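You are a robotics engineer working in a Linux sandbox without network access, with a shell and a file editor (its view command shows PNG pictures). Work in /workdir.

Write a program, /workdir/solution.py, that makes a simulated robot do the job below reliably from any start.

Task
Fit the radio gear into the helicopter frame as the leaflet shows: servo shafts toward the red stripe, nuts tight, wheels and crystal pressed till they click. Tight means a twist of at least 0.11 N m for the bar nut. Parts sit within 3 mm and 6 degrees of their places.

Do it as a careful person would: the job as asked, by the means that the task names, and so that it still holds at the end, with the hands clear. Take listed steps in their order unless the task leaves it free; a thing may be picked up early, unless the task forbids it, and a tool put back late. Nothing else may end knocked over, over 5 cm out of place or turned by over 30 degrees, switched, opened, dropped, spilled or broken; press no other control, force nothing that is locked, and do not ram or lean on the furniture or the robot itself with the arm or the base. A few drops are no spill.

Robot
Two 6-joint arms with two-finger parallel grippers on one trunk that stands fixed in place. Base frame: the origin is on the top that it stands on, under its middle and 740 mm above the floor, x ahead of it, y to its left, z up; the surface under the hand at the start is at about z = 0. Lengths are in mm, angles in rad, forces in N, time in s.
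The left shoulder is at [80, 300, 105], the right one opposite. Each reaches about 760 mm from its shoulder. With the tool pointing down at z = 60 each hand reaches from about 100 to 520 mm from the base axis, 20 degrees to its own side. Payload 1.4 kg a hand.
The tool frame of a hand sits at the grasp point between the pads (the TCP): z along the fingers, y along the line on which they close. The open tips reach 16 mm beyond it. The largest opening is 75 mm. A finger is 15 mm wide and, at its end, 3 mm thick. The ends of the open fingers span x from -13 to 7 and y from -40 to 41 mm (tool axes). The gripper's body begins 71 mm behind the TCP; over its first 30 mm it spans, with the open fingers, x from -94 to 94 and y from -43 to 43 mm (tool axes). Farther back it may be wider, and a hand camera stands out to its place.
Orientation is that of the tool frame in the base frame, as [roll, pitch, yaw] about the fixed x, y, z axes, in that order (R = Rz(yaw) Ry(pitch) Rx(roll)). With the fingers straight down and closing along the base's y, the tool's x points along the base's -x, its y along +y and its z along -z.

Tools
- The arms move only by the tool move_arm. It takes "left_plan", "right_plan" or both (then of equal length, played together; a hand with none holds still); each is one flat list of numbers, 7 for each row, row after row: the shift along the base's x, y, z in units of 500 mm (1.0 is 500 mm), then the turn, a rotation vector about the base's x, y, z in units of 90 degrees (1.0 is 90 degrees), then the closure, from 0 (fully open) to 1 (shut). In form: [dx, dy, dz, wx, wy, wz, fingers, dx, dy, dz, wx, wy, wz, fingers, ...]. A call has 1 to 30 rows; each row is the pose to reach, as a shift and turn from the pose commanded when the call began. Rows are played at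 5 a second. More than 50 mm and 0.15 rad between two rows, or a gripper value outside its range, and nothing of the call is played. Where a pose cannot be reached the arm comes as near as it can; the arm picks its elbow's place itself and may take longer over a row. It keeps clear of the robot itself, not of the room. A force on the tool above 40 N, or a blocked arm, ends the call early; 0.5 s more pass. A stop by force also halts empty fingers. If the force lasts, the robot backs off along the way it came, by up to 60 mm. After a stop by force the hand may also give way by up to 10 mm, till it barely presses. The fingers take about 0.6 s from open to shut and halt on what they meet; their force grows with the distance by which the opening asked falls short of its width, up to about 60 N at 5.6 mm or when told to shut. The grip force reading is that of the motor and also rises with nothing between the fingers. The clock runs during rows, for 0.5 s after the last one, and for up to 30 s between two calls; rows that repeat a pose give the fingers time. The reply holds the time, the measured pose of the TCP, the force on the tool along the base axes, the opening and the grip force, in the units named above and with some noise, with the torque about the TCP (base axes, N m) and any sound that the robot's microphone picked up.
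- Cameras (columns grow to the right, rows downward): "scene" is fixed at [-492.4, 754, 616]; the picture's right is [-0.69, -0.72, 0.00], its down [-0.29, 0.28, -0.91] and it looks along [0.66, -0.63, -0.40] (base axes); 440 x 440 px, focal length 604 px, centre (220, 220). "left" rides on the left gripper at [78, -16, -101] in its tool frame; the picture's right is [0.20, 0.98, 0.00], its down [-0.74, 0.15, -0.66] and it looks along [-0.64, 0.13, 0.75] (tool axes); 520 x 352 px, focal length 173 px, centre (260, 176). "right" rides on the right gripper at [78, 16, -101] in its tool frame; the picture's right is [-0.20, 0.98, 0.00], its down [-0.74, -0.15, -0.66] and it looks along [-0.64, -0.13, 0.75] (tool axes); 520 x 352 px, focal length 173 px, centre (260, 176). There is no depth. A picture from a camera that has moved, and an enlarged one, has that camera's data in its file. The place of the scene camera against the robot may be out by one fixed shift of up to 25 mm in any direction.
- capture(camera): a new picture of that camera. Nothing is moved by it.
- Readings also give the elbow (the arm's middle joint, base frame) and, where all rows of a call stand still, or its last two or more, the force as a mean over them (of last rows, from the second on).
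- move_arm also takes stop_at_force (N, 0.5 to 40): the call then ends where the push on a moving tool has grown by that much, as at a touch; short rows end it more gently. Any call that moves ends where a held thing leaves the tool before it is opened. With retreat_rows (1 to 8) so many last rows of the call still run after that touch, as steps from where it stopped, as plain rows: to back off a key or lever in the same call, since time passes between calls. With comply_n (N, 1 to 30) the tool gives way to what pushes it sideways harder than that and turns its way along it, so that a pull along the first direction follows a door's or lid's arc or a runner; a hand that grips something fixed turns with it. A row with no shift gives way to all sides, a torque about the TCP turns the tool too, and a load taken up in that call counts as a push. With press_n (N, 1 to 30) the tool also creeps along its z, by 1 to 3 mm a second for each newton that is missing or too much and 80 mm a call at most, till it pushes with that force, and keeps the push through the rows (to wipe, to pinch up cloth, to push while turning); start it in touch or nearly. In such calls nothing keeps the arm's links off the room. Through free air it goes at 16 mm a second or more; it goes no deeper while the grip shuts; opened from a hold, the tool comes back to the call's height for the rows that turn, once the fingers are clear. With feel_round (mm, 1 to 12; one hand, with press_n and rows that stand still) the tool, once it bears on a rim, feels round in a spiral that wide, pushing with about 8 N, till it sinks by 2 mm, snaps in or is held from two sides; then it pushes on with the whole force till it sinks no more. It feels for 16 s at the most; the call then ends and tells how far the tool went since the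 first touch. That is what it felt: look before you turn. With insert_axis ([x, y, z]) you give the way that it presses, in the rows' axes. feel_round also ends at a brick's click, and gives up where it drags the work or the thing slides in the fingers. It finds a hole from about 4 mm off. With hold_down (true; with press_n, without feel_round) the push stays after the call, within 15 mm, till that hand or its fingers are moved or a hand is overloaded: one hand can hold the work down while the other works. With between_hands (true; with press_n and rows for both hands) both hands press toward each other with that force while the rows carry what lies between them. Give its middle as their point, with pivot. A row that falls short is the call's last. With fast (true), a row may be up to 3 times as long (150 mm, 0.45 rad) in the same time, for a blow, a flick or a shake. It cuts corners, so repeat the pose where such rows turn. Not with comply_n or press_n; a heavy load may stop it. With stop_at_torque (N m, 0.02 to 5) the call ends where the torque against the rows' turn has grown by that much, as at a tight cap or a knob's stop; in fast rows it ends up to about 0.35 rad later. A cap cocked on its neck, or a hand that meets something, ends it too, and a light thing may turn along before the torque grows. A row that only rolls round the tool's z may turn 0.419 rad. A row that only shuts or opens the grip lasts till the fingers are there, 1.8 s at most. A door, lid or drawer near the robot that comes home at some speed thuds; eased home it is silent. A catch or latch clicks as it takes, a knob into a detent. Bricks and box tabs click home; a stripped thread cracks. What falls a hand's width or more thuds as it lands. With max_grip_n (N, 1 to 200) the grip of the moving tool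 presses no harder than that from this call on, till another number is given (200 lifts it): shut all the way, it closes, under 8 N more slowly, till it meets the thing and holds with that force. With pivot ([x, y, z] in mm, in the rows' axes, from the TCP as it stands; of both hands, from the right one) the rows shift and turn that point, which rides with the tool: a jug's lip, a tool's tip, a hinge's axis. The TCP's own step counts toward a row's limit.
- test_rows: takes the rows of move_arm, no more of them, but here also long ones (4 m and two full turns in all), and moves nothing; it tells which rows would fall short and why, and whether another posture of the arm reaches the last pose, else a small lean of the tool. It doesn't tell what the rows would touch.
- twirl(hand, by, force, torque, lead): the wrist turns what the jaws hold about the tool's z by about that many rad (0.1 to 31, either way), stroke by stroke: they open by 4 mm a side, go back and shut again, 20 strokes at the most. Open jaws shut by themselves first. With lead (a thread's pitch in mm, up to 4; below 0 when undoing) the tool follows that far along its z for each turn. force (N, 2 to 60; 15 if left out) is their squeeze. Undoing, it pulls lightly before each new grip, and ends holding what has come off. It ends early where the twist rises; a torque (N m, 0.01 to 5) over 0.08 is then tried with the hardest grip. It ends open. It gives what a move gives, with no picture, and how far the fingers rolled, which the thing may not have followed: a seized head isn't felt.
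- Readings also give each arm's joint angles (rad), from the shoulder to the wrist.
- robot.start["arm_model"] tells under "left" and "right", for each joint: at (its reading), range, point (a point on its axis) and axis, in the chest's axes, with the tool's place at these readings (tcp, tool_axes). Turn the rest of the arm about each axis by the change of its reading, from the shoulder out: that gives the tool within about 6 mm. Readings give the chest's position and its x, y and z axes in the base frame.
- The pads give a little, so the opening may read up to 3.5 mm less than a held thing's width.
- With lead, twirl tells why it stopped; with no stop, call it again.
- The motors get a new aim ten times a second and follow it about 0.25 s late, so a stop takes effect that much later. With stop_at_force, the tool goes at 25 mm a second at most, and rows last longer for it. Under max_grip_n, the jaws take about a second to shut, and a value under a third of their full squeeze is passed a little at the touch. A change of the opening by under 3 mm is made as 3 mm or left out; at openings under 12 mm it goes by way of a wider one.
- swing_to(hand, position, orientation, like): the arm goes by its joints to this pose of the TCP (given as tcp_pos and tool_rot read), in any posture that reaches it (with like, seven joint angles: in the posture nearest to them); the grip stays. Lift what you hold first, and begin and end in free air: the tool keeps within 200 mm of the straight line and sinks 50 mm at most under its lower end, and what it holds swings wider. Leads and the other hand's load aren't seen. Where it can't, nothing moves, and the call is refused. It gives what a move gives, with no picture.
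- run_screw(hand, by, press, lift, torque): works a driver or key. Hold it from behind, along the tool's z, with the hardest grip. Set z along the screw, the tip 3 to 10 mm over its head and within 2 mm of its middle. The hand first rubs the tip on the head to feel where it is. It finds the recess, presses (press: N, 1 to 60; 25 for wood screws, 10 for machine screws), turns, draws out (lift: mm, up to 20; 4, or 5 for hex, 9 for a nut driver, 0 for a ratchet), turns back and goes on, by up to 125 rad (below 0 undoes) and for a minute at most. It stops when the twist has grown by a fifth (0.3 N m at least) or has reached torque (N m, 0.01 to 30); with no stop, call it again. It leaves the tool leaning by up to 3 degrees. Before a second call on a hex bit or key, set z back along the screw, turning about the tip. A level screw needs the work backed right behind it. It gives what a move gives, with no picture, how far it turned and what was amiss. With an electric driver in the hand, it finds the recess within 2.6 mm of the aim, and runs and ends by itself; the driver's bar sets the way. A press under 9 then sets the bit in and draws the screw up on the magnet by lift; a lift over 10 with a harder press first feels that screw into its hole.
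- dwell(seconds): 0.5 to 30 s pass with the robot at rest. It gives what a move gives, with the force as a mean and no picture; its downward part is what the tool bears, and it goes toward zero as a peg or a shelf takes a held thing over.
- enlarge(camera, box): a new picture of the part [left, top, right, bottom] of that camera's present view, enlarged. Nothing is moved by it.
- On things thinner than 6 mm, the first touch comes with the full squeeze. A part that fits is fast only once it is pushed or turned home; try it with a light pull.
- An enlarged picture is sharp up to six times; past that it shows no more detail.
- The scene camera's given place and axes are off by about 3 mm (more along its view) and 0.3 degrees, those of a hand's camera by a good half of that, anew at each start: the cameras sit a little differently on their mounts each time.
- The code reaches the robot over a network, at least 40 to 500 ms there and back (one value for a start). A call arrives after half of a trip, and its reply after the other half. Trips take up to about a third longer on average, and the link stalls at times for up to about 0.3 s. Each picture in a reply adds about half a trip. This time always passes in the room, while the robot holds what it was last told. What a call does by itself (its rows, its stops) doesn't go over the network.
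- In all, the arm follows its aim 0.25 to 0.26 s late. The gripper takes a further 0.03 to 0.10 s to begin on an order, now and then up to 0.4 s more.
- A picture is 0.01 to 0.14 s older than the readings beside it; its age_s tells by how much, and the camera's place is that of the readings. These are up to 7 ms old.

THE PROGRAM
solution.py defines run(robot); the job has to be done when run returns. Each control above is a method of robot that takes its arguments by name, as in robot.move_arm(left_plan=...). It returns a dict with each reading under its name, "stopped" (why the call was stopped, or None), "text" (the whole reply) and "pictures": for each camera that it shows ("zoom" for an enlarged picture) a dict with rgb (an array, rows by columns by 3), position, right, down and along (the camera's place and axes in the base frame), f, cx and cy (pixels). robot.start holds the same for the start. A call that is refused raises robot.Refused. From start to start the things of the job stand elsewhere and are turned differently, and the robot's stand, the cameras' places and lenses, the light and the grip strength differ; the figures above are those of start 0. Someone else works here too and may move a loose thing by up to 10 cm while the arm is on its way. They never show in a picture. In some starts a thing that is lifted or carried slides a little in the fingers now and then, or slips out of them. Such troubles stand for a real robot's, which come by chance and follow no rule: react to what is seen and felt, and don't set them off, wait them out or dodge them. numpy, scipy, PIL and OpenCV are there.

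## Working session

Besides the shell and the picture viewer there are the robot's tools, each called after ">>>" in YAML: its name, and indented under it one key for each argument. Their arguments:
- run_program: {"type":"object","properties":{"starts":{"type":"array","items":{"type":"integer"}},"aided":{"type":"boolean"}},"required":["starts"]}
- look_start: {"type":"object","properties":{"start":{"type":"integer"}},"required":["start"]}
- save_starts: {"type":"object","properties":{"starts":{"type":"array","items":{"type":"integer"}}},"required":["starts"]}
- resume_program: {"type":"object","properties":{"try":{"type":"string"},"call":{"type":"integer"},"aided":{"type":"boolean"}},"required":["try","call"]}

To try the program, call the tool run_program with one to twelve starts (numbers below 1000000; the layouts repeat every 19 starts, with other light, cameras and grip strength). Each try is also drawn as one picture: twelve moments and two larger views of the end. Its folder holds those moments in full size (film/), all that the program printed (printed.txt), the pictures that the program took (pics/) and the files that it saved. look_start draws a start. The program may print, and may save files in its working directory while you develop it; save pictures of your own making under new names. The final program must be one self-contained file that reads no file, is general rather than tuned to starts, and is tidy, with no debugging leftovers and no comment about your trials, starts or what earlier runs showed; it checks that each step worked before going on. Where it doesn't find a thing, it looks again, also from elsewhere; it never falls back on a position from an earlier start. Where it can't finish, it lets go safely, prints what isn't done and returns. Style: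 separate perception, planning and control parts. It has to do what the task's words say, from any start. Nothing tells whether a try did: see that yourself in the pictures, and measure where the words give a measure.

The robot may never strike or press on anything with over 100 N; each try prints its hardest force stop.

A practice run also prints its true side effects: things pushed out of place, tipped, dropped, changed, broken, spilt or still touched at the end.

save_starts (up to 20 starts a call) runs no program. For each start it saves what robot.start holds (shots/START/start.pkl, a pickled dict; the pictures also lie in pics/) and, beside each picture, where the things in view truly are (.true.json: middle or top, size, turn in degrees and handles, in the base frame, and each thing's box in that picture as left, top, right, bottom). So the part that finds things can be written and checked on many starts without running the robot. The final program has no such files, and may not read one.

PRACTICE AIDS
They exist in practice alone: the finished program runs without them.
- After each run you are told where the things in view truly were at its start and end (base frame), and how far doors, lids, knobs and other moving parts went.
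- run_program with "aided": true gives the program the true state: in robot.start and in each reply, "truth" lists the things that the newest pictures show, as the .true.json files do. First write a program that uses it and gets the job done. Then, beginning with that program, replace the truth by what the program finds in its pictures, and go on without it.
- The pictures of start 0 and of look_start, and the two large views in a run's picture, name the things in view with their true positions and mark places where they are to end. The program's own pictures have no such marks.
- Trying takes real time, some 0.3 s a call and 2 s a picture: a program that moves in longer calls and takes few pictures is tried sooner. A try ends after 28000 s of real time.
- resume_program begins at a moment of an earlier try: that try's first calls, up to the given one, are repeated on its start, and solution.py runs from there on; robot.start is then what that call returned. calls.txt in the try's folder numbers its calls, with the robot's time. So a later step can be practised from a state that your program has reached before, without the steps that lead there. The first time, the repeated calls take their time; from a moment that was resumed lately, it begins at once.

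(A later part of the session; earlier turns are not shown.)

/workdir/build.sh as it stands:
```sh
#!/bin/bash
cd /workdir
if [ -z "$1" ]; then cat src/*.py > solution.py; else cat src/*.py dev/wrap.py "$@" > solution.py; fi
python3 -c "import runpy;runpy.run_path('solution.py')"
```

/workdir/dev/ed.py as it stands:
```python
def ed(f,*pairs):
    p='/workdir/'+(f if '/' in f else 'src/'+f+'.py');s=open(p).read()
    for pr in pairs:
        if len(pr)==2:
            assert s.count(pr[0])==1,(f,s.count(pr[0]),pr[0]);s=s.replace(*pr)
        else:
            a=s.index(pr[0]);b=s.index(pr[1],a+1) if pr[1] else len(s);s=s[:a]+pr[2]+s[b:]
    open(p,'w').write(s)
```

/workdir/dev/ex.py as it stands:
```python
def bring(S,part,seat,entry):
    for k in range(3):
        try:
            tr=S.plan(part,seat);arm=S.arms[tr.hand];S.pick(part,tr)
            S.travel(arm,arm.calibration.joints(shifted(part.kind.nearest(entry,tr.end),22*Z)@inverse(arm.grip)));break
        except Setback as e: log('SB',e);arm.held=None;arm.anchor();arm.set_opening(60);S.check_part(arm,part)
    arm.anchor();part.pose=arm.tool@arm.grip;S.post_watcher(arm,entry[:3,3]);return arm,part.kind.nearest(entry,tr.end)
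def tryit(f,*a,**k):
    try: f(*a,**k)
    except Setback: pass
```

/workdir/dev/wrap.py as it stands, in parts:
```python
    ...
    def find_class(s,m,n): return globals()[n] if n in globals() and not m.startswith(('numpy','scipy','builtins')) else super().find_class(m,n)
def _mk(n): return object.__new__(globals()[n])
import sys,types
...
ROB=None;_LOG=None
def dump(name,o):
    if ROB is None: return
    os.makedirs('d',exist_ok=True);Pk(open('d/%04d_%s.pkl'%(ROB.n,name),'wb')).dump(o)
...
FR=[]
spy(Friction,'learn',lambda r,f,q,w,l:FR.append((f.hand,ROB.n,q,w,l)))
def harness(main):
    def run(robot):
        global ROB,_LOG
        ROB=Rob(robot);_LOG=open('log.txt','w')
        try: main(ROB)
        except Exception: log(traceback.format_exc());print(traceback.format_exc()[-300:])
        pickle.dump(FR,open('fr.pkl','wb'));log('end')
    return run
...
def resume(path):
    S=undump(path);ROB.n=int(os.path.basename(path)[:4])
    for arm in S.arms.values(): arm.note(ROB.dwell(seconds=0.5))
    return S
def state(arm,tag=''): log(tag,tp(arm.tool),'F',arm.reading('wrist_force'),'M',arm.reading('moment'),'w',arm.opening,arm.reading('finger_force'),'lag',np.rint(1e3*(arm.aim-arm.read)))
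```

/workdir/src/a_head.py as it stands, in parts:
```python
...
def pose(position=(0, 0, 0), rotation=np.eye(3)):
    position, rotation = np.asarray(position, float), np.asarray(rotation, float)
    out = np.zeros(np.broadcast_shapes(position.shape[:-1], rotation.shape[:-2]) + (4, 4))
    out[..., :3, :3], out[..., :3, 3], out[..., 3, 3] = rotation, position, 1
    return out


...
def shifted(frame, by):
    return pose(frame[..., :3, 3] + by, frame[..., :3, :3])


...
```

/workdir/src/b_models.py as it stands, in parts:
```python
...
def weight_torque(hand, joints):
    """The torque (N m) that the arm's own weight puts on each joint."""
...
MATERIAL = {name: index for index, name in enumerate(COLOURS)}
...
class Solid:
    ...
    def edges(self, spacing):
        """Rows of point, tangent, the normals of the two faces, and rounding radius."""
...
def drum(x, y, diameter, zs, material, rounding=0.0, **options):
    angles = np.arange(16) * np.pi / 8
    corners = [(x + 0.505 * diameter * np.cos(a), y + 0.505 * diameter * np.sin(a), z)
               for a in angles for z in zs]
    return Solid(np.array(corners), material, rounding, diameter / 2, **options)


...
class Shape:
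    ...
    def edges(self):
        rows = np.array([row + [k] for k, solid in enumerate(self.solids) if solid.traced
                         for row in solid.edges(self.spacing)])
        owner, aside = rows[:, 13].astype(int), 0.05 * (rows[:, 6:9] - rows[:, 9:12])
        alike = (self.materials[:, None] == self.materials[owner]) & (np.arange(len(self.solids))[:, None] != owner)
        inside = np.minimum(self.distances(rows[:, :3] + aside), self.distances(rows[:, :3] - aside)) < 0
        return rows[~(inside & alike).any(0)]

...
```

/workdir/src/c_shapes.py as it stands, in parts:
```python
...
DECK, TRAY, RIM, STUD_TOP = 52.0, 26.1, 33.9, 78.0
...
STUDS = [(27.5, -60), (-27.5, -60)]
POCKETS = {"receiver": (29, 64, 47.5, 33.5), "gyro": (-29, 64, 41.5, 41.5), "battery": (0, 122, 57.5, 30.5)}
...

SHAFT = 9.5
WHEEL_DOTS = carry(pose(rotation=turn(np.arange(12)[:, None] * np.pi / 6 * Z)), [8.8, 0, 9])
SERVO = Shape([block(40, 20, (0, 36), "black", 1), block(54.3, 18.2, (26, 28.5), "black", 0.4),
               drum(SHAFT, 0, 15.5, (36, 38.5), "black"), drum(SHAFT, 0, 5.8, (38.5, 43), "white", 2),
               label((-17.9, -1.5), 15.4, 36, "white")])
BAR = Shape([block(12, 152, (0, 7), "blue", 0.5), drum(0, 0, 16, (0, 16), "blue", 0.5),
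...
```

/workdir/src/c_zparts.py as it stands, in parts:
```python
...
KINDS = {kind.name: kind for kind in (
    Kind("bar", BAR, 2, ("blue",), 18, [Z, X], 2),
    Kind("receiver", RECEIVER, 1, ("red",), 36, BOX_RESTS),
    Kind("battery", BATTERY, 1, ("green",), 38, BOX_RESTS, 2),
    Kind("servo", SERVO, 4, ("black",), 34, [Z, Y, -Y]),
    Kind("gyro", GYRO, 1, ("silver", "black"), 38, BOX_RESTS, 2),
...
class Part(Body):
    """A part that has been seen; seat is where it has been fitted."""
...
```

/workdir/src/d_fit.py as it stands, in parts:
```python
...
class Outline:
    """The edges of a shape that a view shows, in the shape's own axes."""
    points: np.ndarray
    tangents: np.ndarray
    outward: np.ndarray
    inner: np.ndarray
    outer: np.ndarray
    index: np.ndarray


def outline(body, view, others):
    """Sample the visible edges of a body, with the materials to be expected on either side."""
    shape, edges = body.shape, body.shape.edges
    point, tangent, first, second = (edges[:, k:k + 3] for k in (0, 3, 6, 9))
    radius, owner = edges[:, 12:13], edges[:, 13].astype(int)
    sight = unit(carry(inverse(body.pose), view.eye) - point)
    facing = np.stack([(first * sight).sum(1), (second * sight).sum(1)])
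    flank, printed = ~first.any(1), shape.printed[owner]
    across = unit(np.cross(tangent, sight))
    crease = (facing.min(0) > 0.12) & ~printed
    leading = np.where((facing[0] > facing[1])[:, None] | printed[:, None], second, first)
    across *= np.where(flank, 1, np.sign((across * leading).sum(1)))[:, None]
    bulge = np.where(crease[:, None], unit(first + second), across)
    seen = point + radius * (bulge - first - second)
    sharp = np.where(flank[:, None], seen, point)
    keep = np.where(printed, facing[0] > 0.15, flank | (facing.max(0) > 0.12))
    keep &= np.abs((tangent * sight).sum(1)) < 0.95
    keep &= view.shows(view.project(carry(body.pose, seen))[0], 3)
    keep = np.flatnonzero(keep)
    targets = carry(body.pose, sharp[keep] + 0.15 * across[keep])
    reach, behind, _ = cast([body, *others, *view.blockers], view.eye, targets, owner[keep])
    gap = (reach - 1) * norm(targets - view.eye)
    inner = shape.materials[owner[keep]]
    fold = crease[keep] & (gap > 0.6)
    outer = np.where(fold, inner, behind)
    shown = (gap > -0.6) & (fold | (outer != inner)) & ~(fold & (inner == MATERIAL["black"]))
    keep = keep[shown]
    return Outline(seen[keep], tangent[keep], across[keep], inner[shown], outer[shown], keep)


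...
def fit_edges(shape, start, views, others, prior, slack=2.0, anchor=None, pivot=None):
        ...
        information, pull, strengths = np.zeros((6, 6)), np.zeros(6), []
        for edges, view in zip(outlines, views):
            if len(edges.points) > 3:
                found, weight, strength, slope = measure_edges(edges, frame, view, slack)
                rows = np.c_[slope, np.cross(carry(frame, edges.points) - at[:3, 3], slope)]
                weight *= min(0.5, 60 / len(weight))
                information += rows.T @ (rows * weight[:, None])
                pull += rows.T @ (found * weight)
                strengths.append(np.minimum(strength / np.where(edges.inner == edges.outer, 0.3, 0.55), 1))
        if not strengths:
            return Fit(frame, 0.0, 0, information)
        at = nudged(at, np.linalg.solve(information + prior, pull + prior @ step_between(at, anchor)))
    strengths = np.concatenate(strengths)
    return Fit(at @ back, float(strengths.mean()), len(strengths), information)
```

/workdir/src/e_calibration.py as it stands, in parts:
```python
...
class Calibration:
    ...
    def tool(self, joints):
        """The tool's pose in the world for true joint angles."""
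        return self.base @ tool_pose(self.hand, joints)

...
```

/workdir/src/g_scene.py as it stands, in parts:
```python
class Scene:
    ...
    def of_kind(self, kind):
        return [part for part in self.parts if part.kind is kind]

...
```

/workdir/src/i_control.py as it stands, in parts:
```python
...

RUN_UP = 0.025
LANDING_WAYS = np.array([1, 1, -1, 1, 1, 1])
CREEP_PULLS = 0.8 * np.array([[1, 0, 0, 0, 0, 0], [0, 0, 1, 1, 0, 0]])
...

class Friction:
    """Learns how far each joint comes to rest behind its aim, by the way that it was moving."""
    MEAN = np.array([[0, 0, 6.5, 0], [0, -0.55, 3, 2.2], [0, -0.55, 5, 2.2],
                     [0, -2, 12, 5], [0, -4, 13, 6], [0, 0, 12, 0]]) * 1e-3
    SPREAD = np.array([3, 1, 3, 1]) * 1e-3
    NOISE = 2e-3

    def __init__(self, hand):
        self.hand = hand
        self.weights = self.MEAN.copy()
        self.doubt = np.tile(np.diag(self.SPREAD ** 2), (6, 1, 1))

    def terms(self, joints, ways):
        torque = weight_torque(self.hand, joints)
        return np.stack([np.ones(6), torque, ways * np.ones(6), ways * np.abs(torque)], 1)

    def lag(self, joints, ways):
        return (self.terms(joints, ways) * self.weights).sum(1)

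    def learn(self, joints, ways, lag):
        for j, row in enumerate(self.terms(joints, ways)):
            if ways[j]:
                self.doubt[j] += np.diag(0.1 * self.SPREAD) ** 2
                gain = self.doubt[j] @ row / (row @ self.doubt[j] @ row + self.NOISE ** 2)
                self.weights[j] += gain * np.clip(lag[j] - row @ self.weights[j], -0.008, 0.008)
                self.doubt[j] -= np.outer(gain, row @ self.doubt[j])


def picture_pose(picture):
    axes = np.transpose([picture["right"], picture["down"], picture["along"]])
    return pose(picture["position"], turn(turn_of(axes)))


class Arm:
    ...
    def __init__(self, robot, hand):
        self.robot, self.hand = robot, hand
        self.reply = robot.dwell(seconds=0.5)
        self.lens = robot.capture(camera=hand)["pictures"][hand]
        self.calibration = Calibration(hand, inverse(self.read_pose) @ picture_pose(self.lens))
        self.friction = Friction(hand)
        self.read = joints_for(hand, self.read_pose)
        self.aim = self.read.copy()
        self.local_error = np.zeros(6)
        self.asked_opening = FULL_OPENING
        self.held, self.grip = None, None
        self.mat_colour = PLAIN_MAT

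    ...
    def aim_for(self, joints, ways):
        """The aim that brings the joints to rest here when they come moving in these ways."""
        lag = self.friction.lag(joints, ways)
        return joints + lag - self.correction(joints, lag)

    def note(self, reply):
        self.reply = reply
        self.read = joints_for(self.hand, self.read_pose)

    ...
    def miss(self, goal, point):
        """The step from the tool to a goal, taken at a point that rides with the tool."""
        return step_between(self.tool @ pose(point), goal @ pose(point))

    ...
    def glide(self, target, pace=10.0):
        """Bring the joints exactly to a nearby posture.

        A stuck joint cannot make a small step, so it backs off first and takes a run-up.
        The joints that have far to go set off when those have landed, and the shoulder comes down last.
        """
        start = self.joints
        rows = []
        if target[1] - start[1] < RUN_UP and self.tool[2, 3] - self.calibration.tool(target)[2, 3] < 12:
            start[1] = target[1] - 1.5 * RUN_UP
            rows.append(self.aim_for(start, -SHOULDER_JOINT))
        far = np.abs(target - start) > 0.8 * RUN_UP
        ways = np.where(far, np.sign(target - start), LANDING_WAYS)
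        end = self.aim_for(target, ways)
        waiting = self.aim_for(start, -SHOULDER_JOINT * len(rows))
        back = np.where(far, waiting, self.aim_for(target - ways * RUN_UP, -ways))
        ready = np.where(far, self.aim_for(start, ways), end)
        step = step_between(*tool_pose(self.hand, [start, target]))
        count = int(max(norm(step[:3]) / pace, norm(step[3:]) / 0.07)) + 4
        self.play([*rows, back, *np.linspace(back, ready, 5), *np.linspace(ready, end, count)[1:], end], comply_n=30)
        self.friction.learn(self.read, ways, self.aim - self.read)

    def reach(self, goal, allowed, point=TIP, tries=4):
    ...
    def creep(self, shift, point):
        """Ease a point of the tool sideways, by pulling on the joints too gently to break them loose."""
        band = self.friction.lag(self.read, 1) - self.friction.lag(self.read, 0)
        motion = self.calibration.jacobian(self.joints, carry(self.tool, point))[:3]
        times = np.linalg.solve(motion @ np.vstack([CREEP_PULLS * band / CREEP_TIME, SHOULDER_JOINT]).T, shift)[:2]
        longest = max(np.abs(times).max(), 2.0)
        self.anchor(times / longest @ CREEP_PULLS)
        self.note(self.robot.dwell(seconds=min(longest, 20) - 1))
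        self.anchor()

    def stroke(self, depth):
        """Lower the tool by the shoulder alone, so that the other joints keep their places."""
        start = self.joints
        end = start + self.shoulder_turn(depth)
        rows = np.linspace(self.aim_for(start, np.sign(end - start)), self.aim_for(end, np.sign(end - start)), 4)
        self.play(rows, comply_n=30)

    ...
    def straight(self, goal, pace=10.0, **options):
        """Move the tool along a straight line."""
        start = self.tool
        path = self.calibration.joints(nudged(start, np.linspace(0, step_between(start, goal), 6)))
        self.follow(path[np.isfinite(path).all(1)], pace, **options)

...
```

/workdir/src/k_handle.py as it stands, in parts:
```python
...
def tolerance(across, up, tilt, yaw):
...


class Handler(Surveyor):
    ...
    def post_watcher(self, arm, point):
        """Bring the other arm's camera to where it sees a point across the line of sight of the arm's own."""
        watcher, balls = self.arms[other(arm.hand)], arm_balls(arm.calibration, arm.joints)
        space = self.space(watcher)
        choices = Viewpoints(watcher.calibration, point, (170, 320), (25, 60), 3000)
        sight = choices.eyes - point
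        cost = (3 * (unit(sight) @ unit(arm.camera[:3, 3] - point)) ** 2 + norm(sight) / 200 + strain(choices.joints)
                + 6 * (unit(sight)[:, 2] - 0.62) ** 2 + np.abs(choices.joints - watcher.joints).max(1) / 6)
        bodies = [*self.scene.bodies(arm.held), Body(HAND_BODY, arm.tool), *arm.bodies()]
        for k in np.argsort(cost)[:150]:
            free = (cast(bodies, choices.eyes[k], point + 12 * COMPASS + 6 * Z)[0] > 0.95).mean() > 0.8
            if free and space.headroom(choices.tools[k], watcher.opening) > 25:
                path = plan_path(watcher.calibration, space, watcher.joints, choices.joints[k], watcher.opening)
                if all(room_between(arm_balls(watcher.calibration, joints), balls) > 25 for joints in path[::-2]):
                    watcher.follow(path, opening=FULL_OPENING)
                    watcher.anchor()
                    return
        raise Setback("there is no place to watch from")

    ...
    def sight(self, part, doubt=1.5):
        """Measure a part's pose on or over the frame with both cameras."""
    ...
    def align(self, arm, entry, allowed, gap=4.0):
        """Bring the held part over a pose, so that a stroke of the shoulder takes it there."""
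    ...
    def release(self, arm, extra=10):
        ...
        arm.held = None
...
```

View /workdir/pics/a.png

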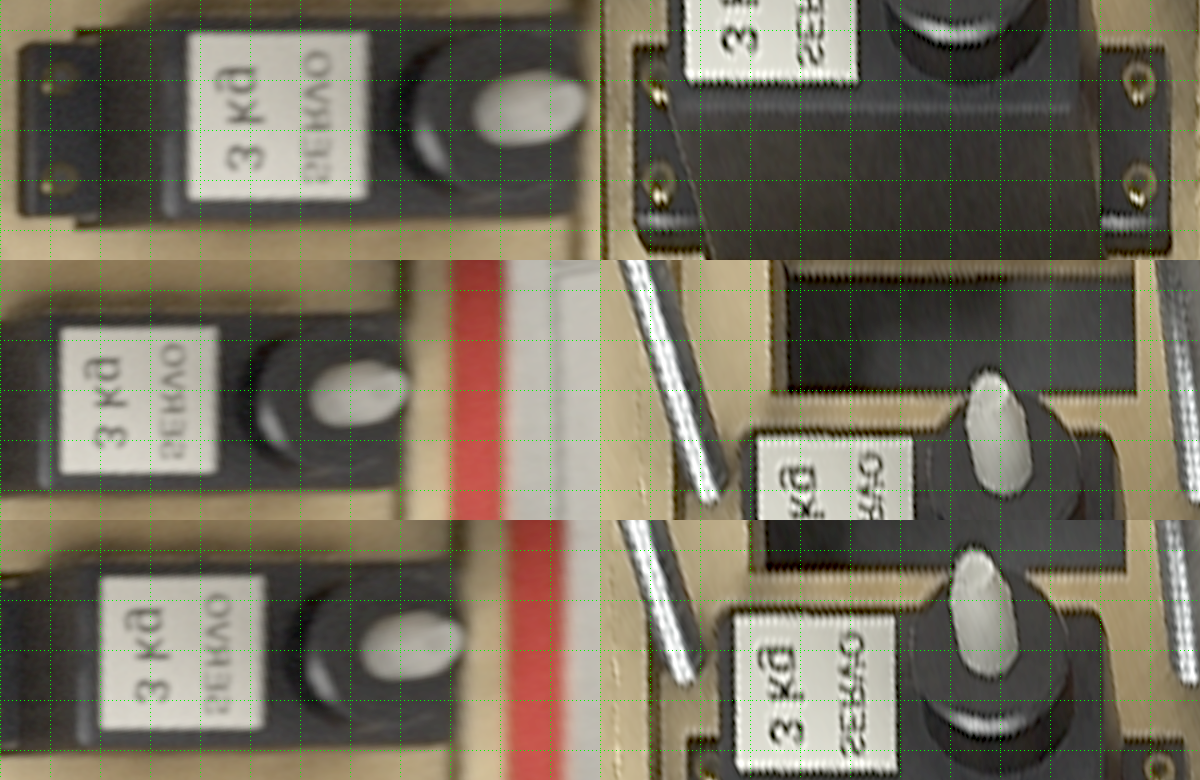

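```bash
cd /workdir/dev; python3 - <<'E'
from ed import ed
ed('c_shapes',("SHAFT = 9.5","SHAFT = 9.1"),('''drum(SHAFT, 0, 5.8, (38.5, 43), "white", 2),
               label''','''drum(SHAFT, 0, 5.8, (38.5, 44), "white", 2.8),
               label'''))
ed('d_fit',("(fold | (outer != inner)) &","(fold | (outer != inner) | (gap > 3)) &"),
("                strengths.append(np.minimum(strength / np.where(edges.inner == edges.outer, 0.3, 0.55), 1))\n",
'''                alike = edges.inner == edges.outer
                faint = alike & (edges.inner == MATERIAL["black"])
                strengths += list(np.minimum(strength / np.where(alike, 0.3, 0.55), 1)[~faint])
'''),("    strengths = np.concatenate(strengths)\n",""),("float(strengths.mean())","float(np.mean(strengths))"),
("    index: np.ndarray\n",""),("outer[shown], keep)","outer[shown])"))
ed('i_control',("class Friction:","def picture_pose",'''def resting_lag(hand, joints, ways):
    """How far each joint comes to rest behind its aim, by the way (-1 to 1) that it was pulled."""
    torque = weight_torque(hand, joints)
    return SAG * torque + ways * (FRICTION + FRICTION_PER_TORQUE * np.abs(torque))


'''),
("RUN_UP = 0.025\n",'''SAG = np.array([0, -0.55, -0.55, -2, -4, 0]) * 1e-3
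FRICTION = np.array([6.5, 3, 5, 12, 13, 12]) * 1e-3
FRICTION_PER_TORQUE = np.array([0, 2.2, 2.2, 5, 6, 0]) * 1e-3
RUN_UP = 0.025
'''),
("        self.friction = Friction(hand)\n","        self.trim = np.zeros(6)\n"),
("lag = self.friction.lag(joints, ways)","lag = resting_lag(self.hand, joints, ways)"),
("self.friction.lag(self.read, 1) - self.friction.lag(self.read, 0)","resting_lag(self.hand, self.read, 1) - resting_lag(self.hand, self.read, 0)"),
("        end = self.aim_for(target, ways)\n","        end = self.aim_for(target, ways) + ways * self.trim\n"),
("*np.linspace(back, ready, 5)","*np.linspace(back, ready, 8)"),
("        self.friction.learn(self.read, ways, self.aim - self.read)\n","        self.trim += 0.3 * np.clip(ways * (target - self.joints), -0.006, 0.006) - 0.05 * self.trim\n"))
ed('k_handle',("(170, 320), (25, 60)","(200, 330), (25, 50)"))
ed('dev/wrap.py',("FR=[]\nspy(Friction","def harness",""),("pickle.dump(FR,open('fr.pkl','wb'));",""),("def _mk(n): return object.__new__(globals()[n])","def _mk(n): return object.__new__(globals().get(n,Grasp))"),
("    for arm in S.arms.values(): arm.note(ROB.dwell(seconds=0.5))\n","    r=ROB.dwell(seconds=0.5)\n    for arm in S.arms.values():\n        arm.note(r)\n        for k in ('trim','local_error'): vars(arm).setdefault(k,np.zeros(6))\n"))
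E
cat > m3.py <<'E'
@harness
def run(robot):
    S=resume('/workdir/runs/019_start0/d/0229_state.pkl')
    S.scene.parts.append(Part(SERVO,pose((-59,-260.5,12)),KINDS['servo']))
    K=lambda n:S.scene.of_kind(KINDS[n])
    jobs=[(p,pose((0,y,26)),26) for p,y in zip(K('servo')[2:],(-80,-120))]+[(p,pose((x,y,54.5)),23.5) for p,(x,y) in zip(K('bar'),STUDS)]
    jobs+=[(K(n)[0],pose((*POCKETS[n][:2],TRAY)),RIM-TRAY) for n in POCKETS]
    for part,seat,depth in jobs:
        arm,entry=bring(S,part,seat,shifted(seat,depth*Z))
        goal=S.align(arm,entry,tolerance(0.35,1.2,1,0.6));pt=arm.grip[:3,3]
        arm.stroke(-arm.miss(goal,pt)[2]+5);state(arm,'STROKE');part.pose=arm.tool@arm.grip;S.sight(part)
        arm.straight(shifted(goal,-depth*Z),3,comply_n=30);state(arm,'DOWN');part.pose=arm.tool@arm.grip;S.sight(part)
        S.release(arm);part.seat=seat;S.sight(part)
        dump('state',S)
E
cd ..;./build.sh dev/ex.py dev/m3.py
```

```text
(no output)
```

>>> resume_program:
  try: "019_start0"
  call: 229

```text
start 0: the program ran to its end; ended at 1283 s after 320 calls; force stops 0; side effects: none; picture: runs/021_start0/film.png
truly, at the start (base frame, mm): servo middle [410.0, -132.0, 34.0], turned -90.0 degrees; servo middle [437.0, -197.0, 34.0], turned -63.0 degrees; servo middle [309.0, -137.0, 34.0], turned -57.0 degrees; servo middle [320.0, -192.0, 34.0], turned -90.0 degrees; clamp bar middle [255.0, 63.0, 20.0], turned -90.0 degrees; clamp bar middle [163.0, 70.0, 20.0], turned 92.0 degrees; flight battery middle [235.0, 282.0, 27.0], turned -23.0 degrees; silver gyro middle [410.0, 278.0, 29.0], turned -90.0 degrees; red receiver middle [301.0, 262.0, 23.0], turned 167.0 degrees; bar nut middle [255.0, -57.0, 18.0], turned -90.0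 degrees; bar nut middle [201.0, -104.0, 18.0], turned 119.0 degrees; servo wheel middle [250.0, -112.0, 17.0], turned -90.0 degrees; servo wheel middle [250.0, -167.0, 17.0], turned -90.0 degrees; servo wheel middle [148.0, -126.0, 5.0], turned 153.0 degrees; servo wheel middle [105.0, -38.0, 5.0], turned 30.0 degrees; receiver crystal middle [376.0, 237.0, 15.0], turned -108.0 degrees
truly, at the end (base frame, mm): servo middle [380.0, -12.0, 48.0], turned -90.0 degrees; servo middle [380.0, 28.0, 48.0], turned -90.0 degrees; servo middle [380.0, 68.0, 48.0], turned -91.0 degrees; servo middle [379.0, -52.0, 48.0], turned -90.0 degrees; clamp bar middle [408.0, 8.0, 63.0], turned -90.0 degrees; clamp bar middle [353.0, 8.0, 63.0], turned 90.0 degrees; flight battery middle [380.0, 190.0, 41.0], turned -91.0 degrees; silver gyro middle [351.0, 132.0, 43.0], turned -90.0 degrees; red receiver middle [409.0, 132.0, 37.0], turned -90.0 degrees; bar nut middle [255.0, -57.0, 18.0], turned -90.0 degrees; bar nut middle [201.0, -104.0, 18.0], turned 119.0 degrees; servo wheel middle [250.0, -112.0, 17.0], turned -90.0 degrees; servo wheel middle [250.0, -167.0, 17.0], turned -90.0 degrees; servo wheel middle [148.0, -126.0, 5.0], turned 153.0 degrees; servo wheel middle [105.0, -38.0, 5.0], turned 30.0 degrees; receiver crystal middle [376.0, 237.0, 15.0], turned -108.0 degrees
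```

```bash
cd /workdir; ./lg | grep -v "glide\|gauge" | awk '/sight/{s=$0; if(p)print p; p=s; next} /align/{p=""} {if(p)print p; p=""; print}' | cut -c1-230
```

```text
[230 499s] plan servo ('right', True, (0.83), [0.0, 0.0, 33.0], 20, '(27 -202 55 h-1 l15)', '(-3 -80 70 h-0 l15)', '(0.0 -80.0 26.0 y0.0 t0.0)')
[234 509s] locate servo 1 (30.2 -201.8 33.7 y-0.1 t0.1) sup 0.77 agr 0.83 sh 1.00 m 0.90 True
[240 523s] grip servo w 19.4 [ 0.48 0.37 0.07 -2.41 0.62 0.25] 0.71 109
[246 535s] align 23.01 [ 2.52 -0.58 0.01 2.74 -1.62 -0.75]
[250 542s] align 2.12 [ 0.49 -0.18 0.01 -0.34 -0.2 0.12]
[255 555s] align 2.53 [-0.13 0.27 0.01 -0.07 -0.39 0.37]
[256 559s] STROKE (-2 -79 90 h-1 l14) F [-2.6 -1.1 -0.5] M [-0.02 -0.02 -0.01] w 19.1 28.1 lag [-1. 22. -4. 3. 1. -1.]
[258 559s] sight [-0.17 -0.19 -0.23 -0.2 0.55 -0.03] (-0.2 -80.2 46.4 y-0.4 t1.5) 0.73 114
[259 564s] DOWN (-2 -79 69 h-1 l14) F [2.3 2.3 4.9] M [ 0. -0.04 0. ] w 19.1 28.6 lag [ 1. -10. 24. -23. 6. -4.]
[261 564s] sight [-0.22 0.41 0.37 0.39 -0.16 0.13] (-0.5 -79.7 26.5 y-0.2 t0.7) 0.72 120
[265 569s] sight [ 0.1 0.42 0.09 0.44 -0.46 0.05] (-0.2 -79.7 26.3 y-0.2 t0.6) 0.82 206
[265 569s] plan servo ('right', True, (0.67), [0.0, 0.0, 33.0], 20, '(-60 -260 56 h-0 l8)', '(-1 -120 70 h-0 l8)', '(0.0 -120.0 26.0 y0.0 t0.0)')
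[269 580s] locate servo 1 (-59.6 -261.0 33.9 y-0.1 t0.0) sup 0.78 agr 0.81 sh 1.00 m 0.90 True
[273 592s] > move_arm stopped in row 6 (right hand): the held thing left the tool; the commanded pose is now the measured one
[273 592s] SB stopped in row 6 (right hand): the held thing left the tool; the commanded pose is now the measured one
[276 595s] locate servo 1 (-57.6 -261.0 33.9 y-0.3 t0.1) sup 0.78 agr 0.81 sh 1.00 m 0.89 True
[276 595s] plan servo ('right', True, (0.67), [0.0, 0.0, 33.0], 20, '(-59 -261 56 h-0 l7)', '(-1 -120 70 h-0 l8)', '(0.0 -120.0 26.0 y0.0 t0.0)')
[279 599s] locate servo 1 (-57.5 -260.8 33.9 y-0.2 t0.1) sup 0.76 agr 0.79 sh 1.00 m 0.86 True
[285 614s] grip servo w 19.1 [ 0.52 0.01 -0.56 -0.45 0.42 0.19] 0.7 110
[291 625s] align 19.52 [ 0.98 0.06 -0. 1.58 -0.49 0.19]
[295 632s] align 1.44 [-0.84 0.21 0. -0.39 0.05 0.04]
[300 650s] align 0.99 [ 0.08 0.3 0. -0.32 0.15 -0.17]
[301 653s] STROKE (-1 -119 92 h0 l5) F [-1.4 -1.3 -0.9] M [-0.02 -0.02 0. ] w 19.1 27.7 lag [-2. 25. -8. 6. 2. -1.]
[303 653s] sight [ 0.05 -0.22 0.22 -0.45 -0.05 0.27] (-0.4 -120.2 47.9 y0.5 t0.4) 0.87 169
[304 658s] DOWN (-1 -120 71 h0 l5) F [3.8 2.1 4.7] M [ 0. 0.16 -0.01] w 19.1 28.2 lag [ 1. -8. 18. -19. 4. 5.]
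[306 658s] sight [ 0.23 -0.3 -0.05 -0.42 -0.04 0.16] (-0.7 -120.4 26.1 y0.3 t0.6) 0.85 158
[310 663s] sight [ 0.07 -0.31 -0.18 -0.09 0.04 -0.13] (-0.8 -120.4 26.0 y0.1 t0.5) 0.85 222
[310 663s] plan bar ('right', True, (1.04), [0.0, 0.0, 8.0], 16, '(-125 -11 29 h90 l30)', '(28 -66 72 h90 l30)', '(27.5 -60.0 54.5 y180.0 t0.0)')
[314 676s] locate bar 1 (-125.9 -3.9 20.2 y-180.0 t0.0) sup 0.91 agr 0.92 sh 1.00 m 1.11 True
[319 688s] grip bar w 15.1 [-1.19 -0.12 -1.14 -0.34 -0.46 0.01] 0.81 145
[325 698s] align 22.82 [-2.95 3.54 0.12 2.44 -1.06 0.67]
[329 705s] align 2.63 [-0.88 1.03 0.01 0.32 0.04 -0.03]
[334 729s] align 3.72 [-1.01 0.18 0.02 0.32 -0.17 -0.04]
[339 747s] align 3.96 [-0.78 0.03 0.02 0.38 -0.06 -0.07]
[344 760s] align 3.61 [-0.4 0.03 0.02 0.39 0.22 -0.08]
[349 769s] align 3.52 [-0.17 0.01 0.02 0.42 0.34 -0.11]
[350 772s] STROKE (26 -63 87 h90 l29) F [-2.5 -2. -1.3] M [ 0. 0.01 -0.01] w 14.8 28.9 lag [ -3. 19. -11. 4. 0. -2.]
[352 772s] sight [ 0.11 -0.08 0.21 0.05 -0.32 0.01] (27.2 -60.4 70.0 y-179.8 t1.0) 0.93 379
[353 777s] DOWN (26 -63 72 h90 l30) F [1.6 2.6 5. ] M [-0.24 0.01 -0.02] w 14.8 28.8 lag [ -5. -9. 24. -28. -6. 1.]
[355 777s] sight [ 0.22 0.52 -0.24 0.61 0.2 0.15] (27.8 -59.3 54.7 y-179.7 t0.3) 0.87 299
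[359 783s] sight [ 0.24 0.51 -0.29 0.52 -1.04 -0.05] (27.8 -59.3 54.7 y-179.9 t0.9) 0.92 396
[359 783s] plan bar ('left', True, (0.71), [0.0, 0.0, 11.0], 16, '(-216 5 34 h-88 l15)', '(-28 -57 76 h-90 l15)', '(-27.5 -60.0 54.5 y0.0 t0.0)')
[363 796s] locate bar 1 (-217.5 1.3 20.0 y1.6 t0.0) sup 0.86 agr 0.97 sh 1.00 m 1.20 True
[368 807s] grip bar w 15.1 [-1.27 0.33 0.99 -0.27 -0.79 -0.09] 0.94 133
[374 819s] align 22.13 [ 1.58 -3.61 0.06 -3.21 -1.58 0.19]
[378 826s] align 2.14 [-0.01 -0.66 0.01 0. -0.35 0.15]
[383 840s] align 2.81 [-0.1 0.02 0.01 0.07 -0.03 0.15]
[384 843s] STROKE (-28 -58 96 h-91 l14) F [-1.3 0.6 0. ] M [ 0.02 0.05 -0.01] w 15.1 28.5 lag [ 1. 26. -4. 0. 0. 2.]
[386 843s] sight [-0.1 -0. 0.04 -0.13 1.05 -0.04] (-27.6 -59.9 75.1 y-0.2 t1.3) 0.92 312
[387 848s] DOWN (-27 -58 74 h-91 l15) F [ 1.6 -1.9 3.8] M [0.11 0.02 0. ] w 15.1 27.7 lag [ -1. -7. 17. -17. -3. -2.]
[389 848s] sight [-0.59 0.61 1.26 0.29 1.99 0.12] (-27.7 -60.2 55.2 y-0.0 t2.0) 0.74 260
[393 853s] sight [-0.5 0.41 1.18 0.06 1.32 0.03] (-27.6 -60.4 55.1 y-0.1 t1.3) 0.77 362
[393 853s] plan receiver ('left', True, (0.37), [0.0, 0.0, 16.0], (32.0), '(-78 195 39 h-104 l7)', '(28 64 53 h-0 l8)', '(29.0 64.0 26.1 y0.0 t0.0)')
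[397 864s] locate receiver 1 (-79.3 193.3 23.1 y-103.3 t0.0) sup 0.88 agr 0.82 sh 1.00 m 1.84 True
[404 882s] grip receiver w 31.7 [ 0.63 -0.09 -0.44 0.21 -0.89 0.07] 0.94 214
[410 897s] align 21.01 [ 4.63 -2.22 -0.04 -1.38 -3.51 -0.19]
[414 904s] align 0.8 [-0.87 0.63 0. -0.22 0.14 0.05]
[418 911s] align 5.59 [-0.91 -0.55 0.02 0.27 0.18 -0.12]
[423 934s] align 5.45 [-0.33 -0.07 0.02 0.15 0.05 -0.05]
[424 937s] STROKE (27 64 58 h-0 l7) F [-1.4 0.9 0.1] M [0.01 0.01 0.01] w 31.7 30.3 lag [ 2. 23. -5. -1. 2. 2.]
[426 937s] sight [-0.1 -0.11 0.13 -0.28 -0.15 -0.34] (28.5 64.3 29.4 y-0.3 t0.4) 0.86 293
[427 941s] DOWN (27 64 54 h-0 l7) F [ 2.1 -0.2 3.3] M [-0.01 -0.05 0.01] w 31.7 30.2 lag [ 0. -11. 22. -25. 0. 3.]
[429 941s] sight [ 0.07 -0.03 0.07 -0.07 -0.48 -0.35] (28.4 64.4 26.5 y-0.3 t0.0) 0.86 284
[433 946s] sight [ 0.46 -0.05 -0.22 -0.27 -1.17 -0.27] (28.8 64.4 26.2 y-0.2 t0.7) 0.78 413
[433 946s] plan gyro ('left', True, (0.4), [-14.0, 0.0, 17.0], (40.0), '(17 210 39 h0 l1)', '(-43 64 54 h-0 l-0)', '(-29.0 64.0 26.1 y0.0 t0.0)')
[437 958s] locate gyro 1 (31.2 210.7 28.6 y0.6 t1.4) sup 0.90 agr 0.70 sh 1.00 m 1.07 True
[443 972s] grip gyro w 39.6 [ 1.49 -0.26 -1.53 0.51 1.1 0.48] 0.67 164
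[449 985s] align 27.05 [ 6. -2.97 0.83 -1.92 -4.15 -0.62]
[453 992s] align 1.49 [-0.29 -0.07 0.06 1.28 -0.1 1.29]
[457 999s] align 4.42 [-1.16 -1.22 0.16 0.04 -0.05 -0.47]
[461 1006s] align 5.02 [-1.01 -0.95 0.19 0.01 0.19 -0.07]
[466 1031s] align 4.92 [-0.82 -0.89 0.18 -0.2 0.21 -0.06]
[471 1055s] align 4.64 [-0.42 -1.13 0.17 -0.26 0.22 -0.2 ]
[476 1079s] align 4.81 [-0.61 -0.61 0.18 -0.18 0.32 -0.04]
[481 1102s] align 4.9 [-0.59 -0.14 0.18 -0.33 0.31 -0.17]
[486 1116s] align 4.6 [-0.02 0.03 0.17 -0.22 0.26 0.03]
[487 1120s] STROKE (-43 64 57 h1 l1) F [-0.7 0.9 -0.3] M [ 0.01 0.03 -0.01] w 39.6 28.3 lag [ 0. 22. -3. -1. 1. 1.]
[489 1120s] sight [-0.74 -0.8 1.01 -1.31 -0.3 -1.29] (-30.2 63.9 31.1 y-1.3 t0.7) 0.6 193
[490 1123s] DOWN (-43 64 53 h1 l1) F [ 2.8 -1. 3.6] M [-0.03 0.03 0.01] w 39.6 28.5 lag [ 2. -8. 21. -23. 7. 5.]
[492 1123s] sight [-0.17 -0.48 0.65 -0.86 -0.61 -0.85] (-29.5 63.7 27.5 y-0.9 t0.6) 0.62 185
[496 1129s] sight [ 0.66 -0.01 -0.46 -0.17 -0.57 0.42] (-28.6 64.1 26.4 y0.4 t0.5) 0.79 271
[496 1129s] plan battery ('left', True, (0.29), [0.0, 0.0, 23.0], (29.0), '(-144 215 46 h66 l-0)', '(0 122 60 h-0 l-0)', '(0.0 122.0 26.1 y0.0 t0.0)')
[500 1141s] locate battery 1 (-144.3 214.3 26.4 y66.7 t0.0) sup 0.93 agr 0.93 sh 1.00 m 1.41 True
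[505 1152s] grip battery w 28.4 [-0.1 -0.04 -0.35 0.25 -0.19 0.23] 0.96 133
[511 1166s] align 21.49 [ 5.1 -1.18 -0.2 -0.9 -3.71 -0.81]
[515 1172s] align 2.43 [-0.99 1.03 -0.01 0. 0.22 0.39]
[520 1193s] align 1.48 [-0.14 -1.04 -0.01 0.06 0.07 0.32]
[525 1218s] align 1.66 [-0.85 -0.56 -0.01 0.08 0.31 0.41]
[530 1240s] align 1.33 [-0.07 0.14 -0. 0.21 0.25 0.63]
[534 1247s] align 4.4 [-1.41 0.17 -0.01 -0.33 0.36 -0.27]
[539 1268s] align 3.3 [ 0.26 -0.33 -0.01 -0.47 0.2 -0.34]
[540 1272s] STROKE (0 122 63 h-0 l-1) F [-1.3 -0.5 -0.3] M [-0.03 0.03 -0.01] w 28.4 29.9 lag [-0. 20. -3. 0. -1. 1.]
[542 1272s] sight [-0.01 -0.1 -0.23 -0.13 0.17 -0.16] (-0.8 122.5 28.9 y0.2 t0.9) 0.88 205
[543 1276s] DOWN (1 121 59 h-1 l-0) F [ 3.9 -0.7 4.7] M [0.01 0.1 0.07] w 28.4 29.5 lag [ 4. -7. 18. -18. 9. 10.]
[545 1276s] sight [-0. -0.37 -0.27 -0.62 0.16 -0.43] (0.3 121.9 26.1 y-0.2 t0.2) 0.88 201
[549 1282s] sight [ 0.05 -0.27 -0.15 -0.59 0.13 -0.55] (0.3 122.0 26.2 y-0.3 t0.1) 0.82 277
[549 1282s] end
```

```bash
cd /workdir && ls && wc -l src/*.py dev/*.py && ls runs | tail -20
```

```text
build.sh
dev
lay.py
lg
mont.py
pics
runs
shots
solution.py
src
start0
   102 src/a_head.py
   229 src/b_models.py
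    81 src/c_shapes.py
    99 src/c_zparts.py
   271 src/d_fit.py
   103 src/e_calibration.py
   253 src/f_find.py
    43 src/g_scene.py
   123 src/h_plan.py
   204 src/h_zgrasp.py
   226 src/i_control.py
   211 src/j_look.py
   122 src/k_handle.py
    54 dev/ba0.py
    28 dev/ba1.py
    36 dev/ba2.py
    34 dev/dims.py
    29 dev/ds.py
     8 dev/ed.py
    14 dev/eng.py
    10 dev/ex.py
    10 dev/fr.py
    16 dev/g1.py
     4 dev/g2.py
    12 dev/g3.py
    22 dev/g4.py
     7 dev/g5.py
    27 dev/g6.py
    35 dev/g7.py
    15 dev/h1.py
    14 dev/h2.py
     9 dev/h3.py
    10 dev/h4.py
     8 dev/h5.py
    32 dev/i1.py
    21 dev/i2.py
    14 dev/i3.py
    53 dev/i4.py
     7 dev/i5.py
    27 dev/j1.py
    18 dev/j2.py
    32 dev/j3.py
    28 dev/j4.py
    24 dev/k0.py
    14 dev/k1.py
    27 dev/kin.py
    21 dev/look0.py
     4 dev/m1.py
     4 dev/m2.py
    14 dev/m3.py
    18 dev/m4.py
    20 dev/p1.py
    31 dev/ref.py
    18 dev/sh.py
    18 dev/sv.py
    32 dev/t.py
     1 dev/tab.py
    81 dev/wrap.py
    56 dev/x0.py
    16 dev/x1.py
    17 dev/x2.py
    18 dev/x3.py
     8 dev/x4.py
    11 dev/x5.py
     6 dev/x6.py
  3160 total
011_start4
012_start4
013_start0
013_start10
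014_start0
014_start16
014_start2
014_start9
015_start0
016_start0
016_start16
016_start2
016_start21
016_start9
017_start0
018_start19
018_start38
019_start0
020_start0
021_start0
```

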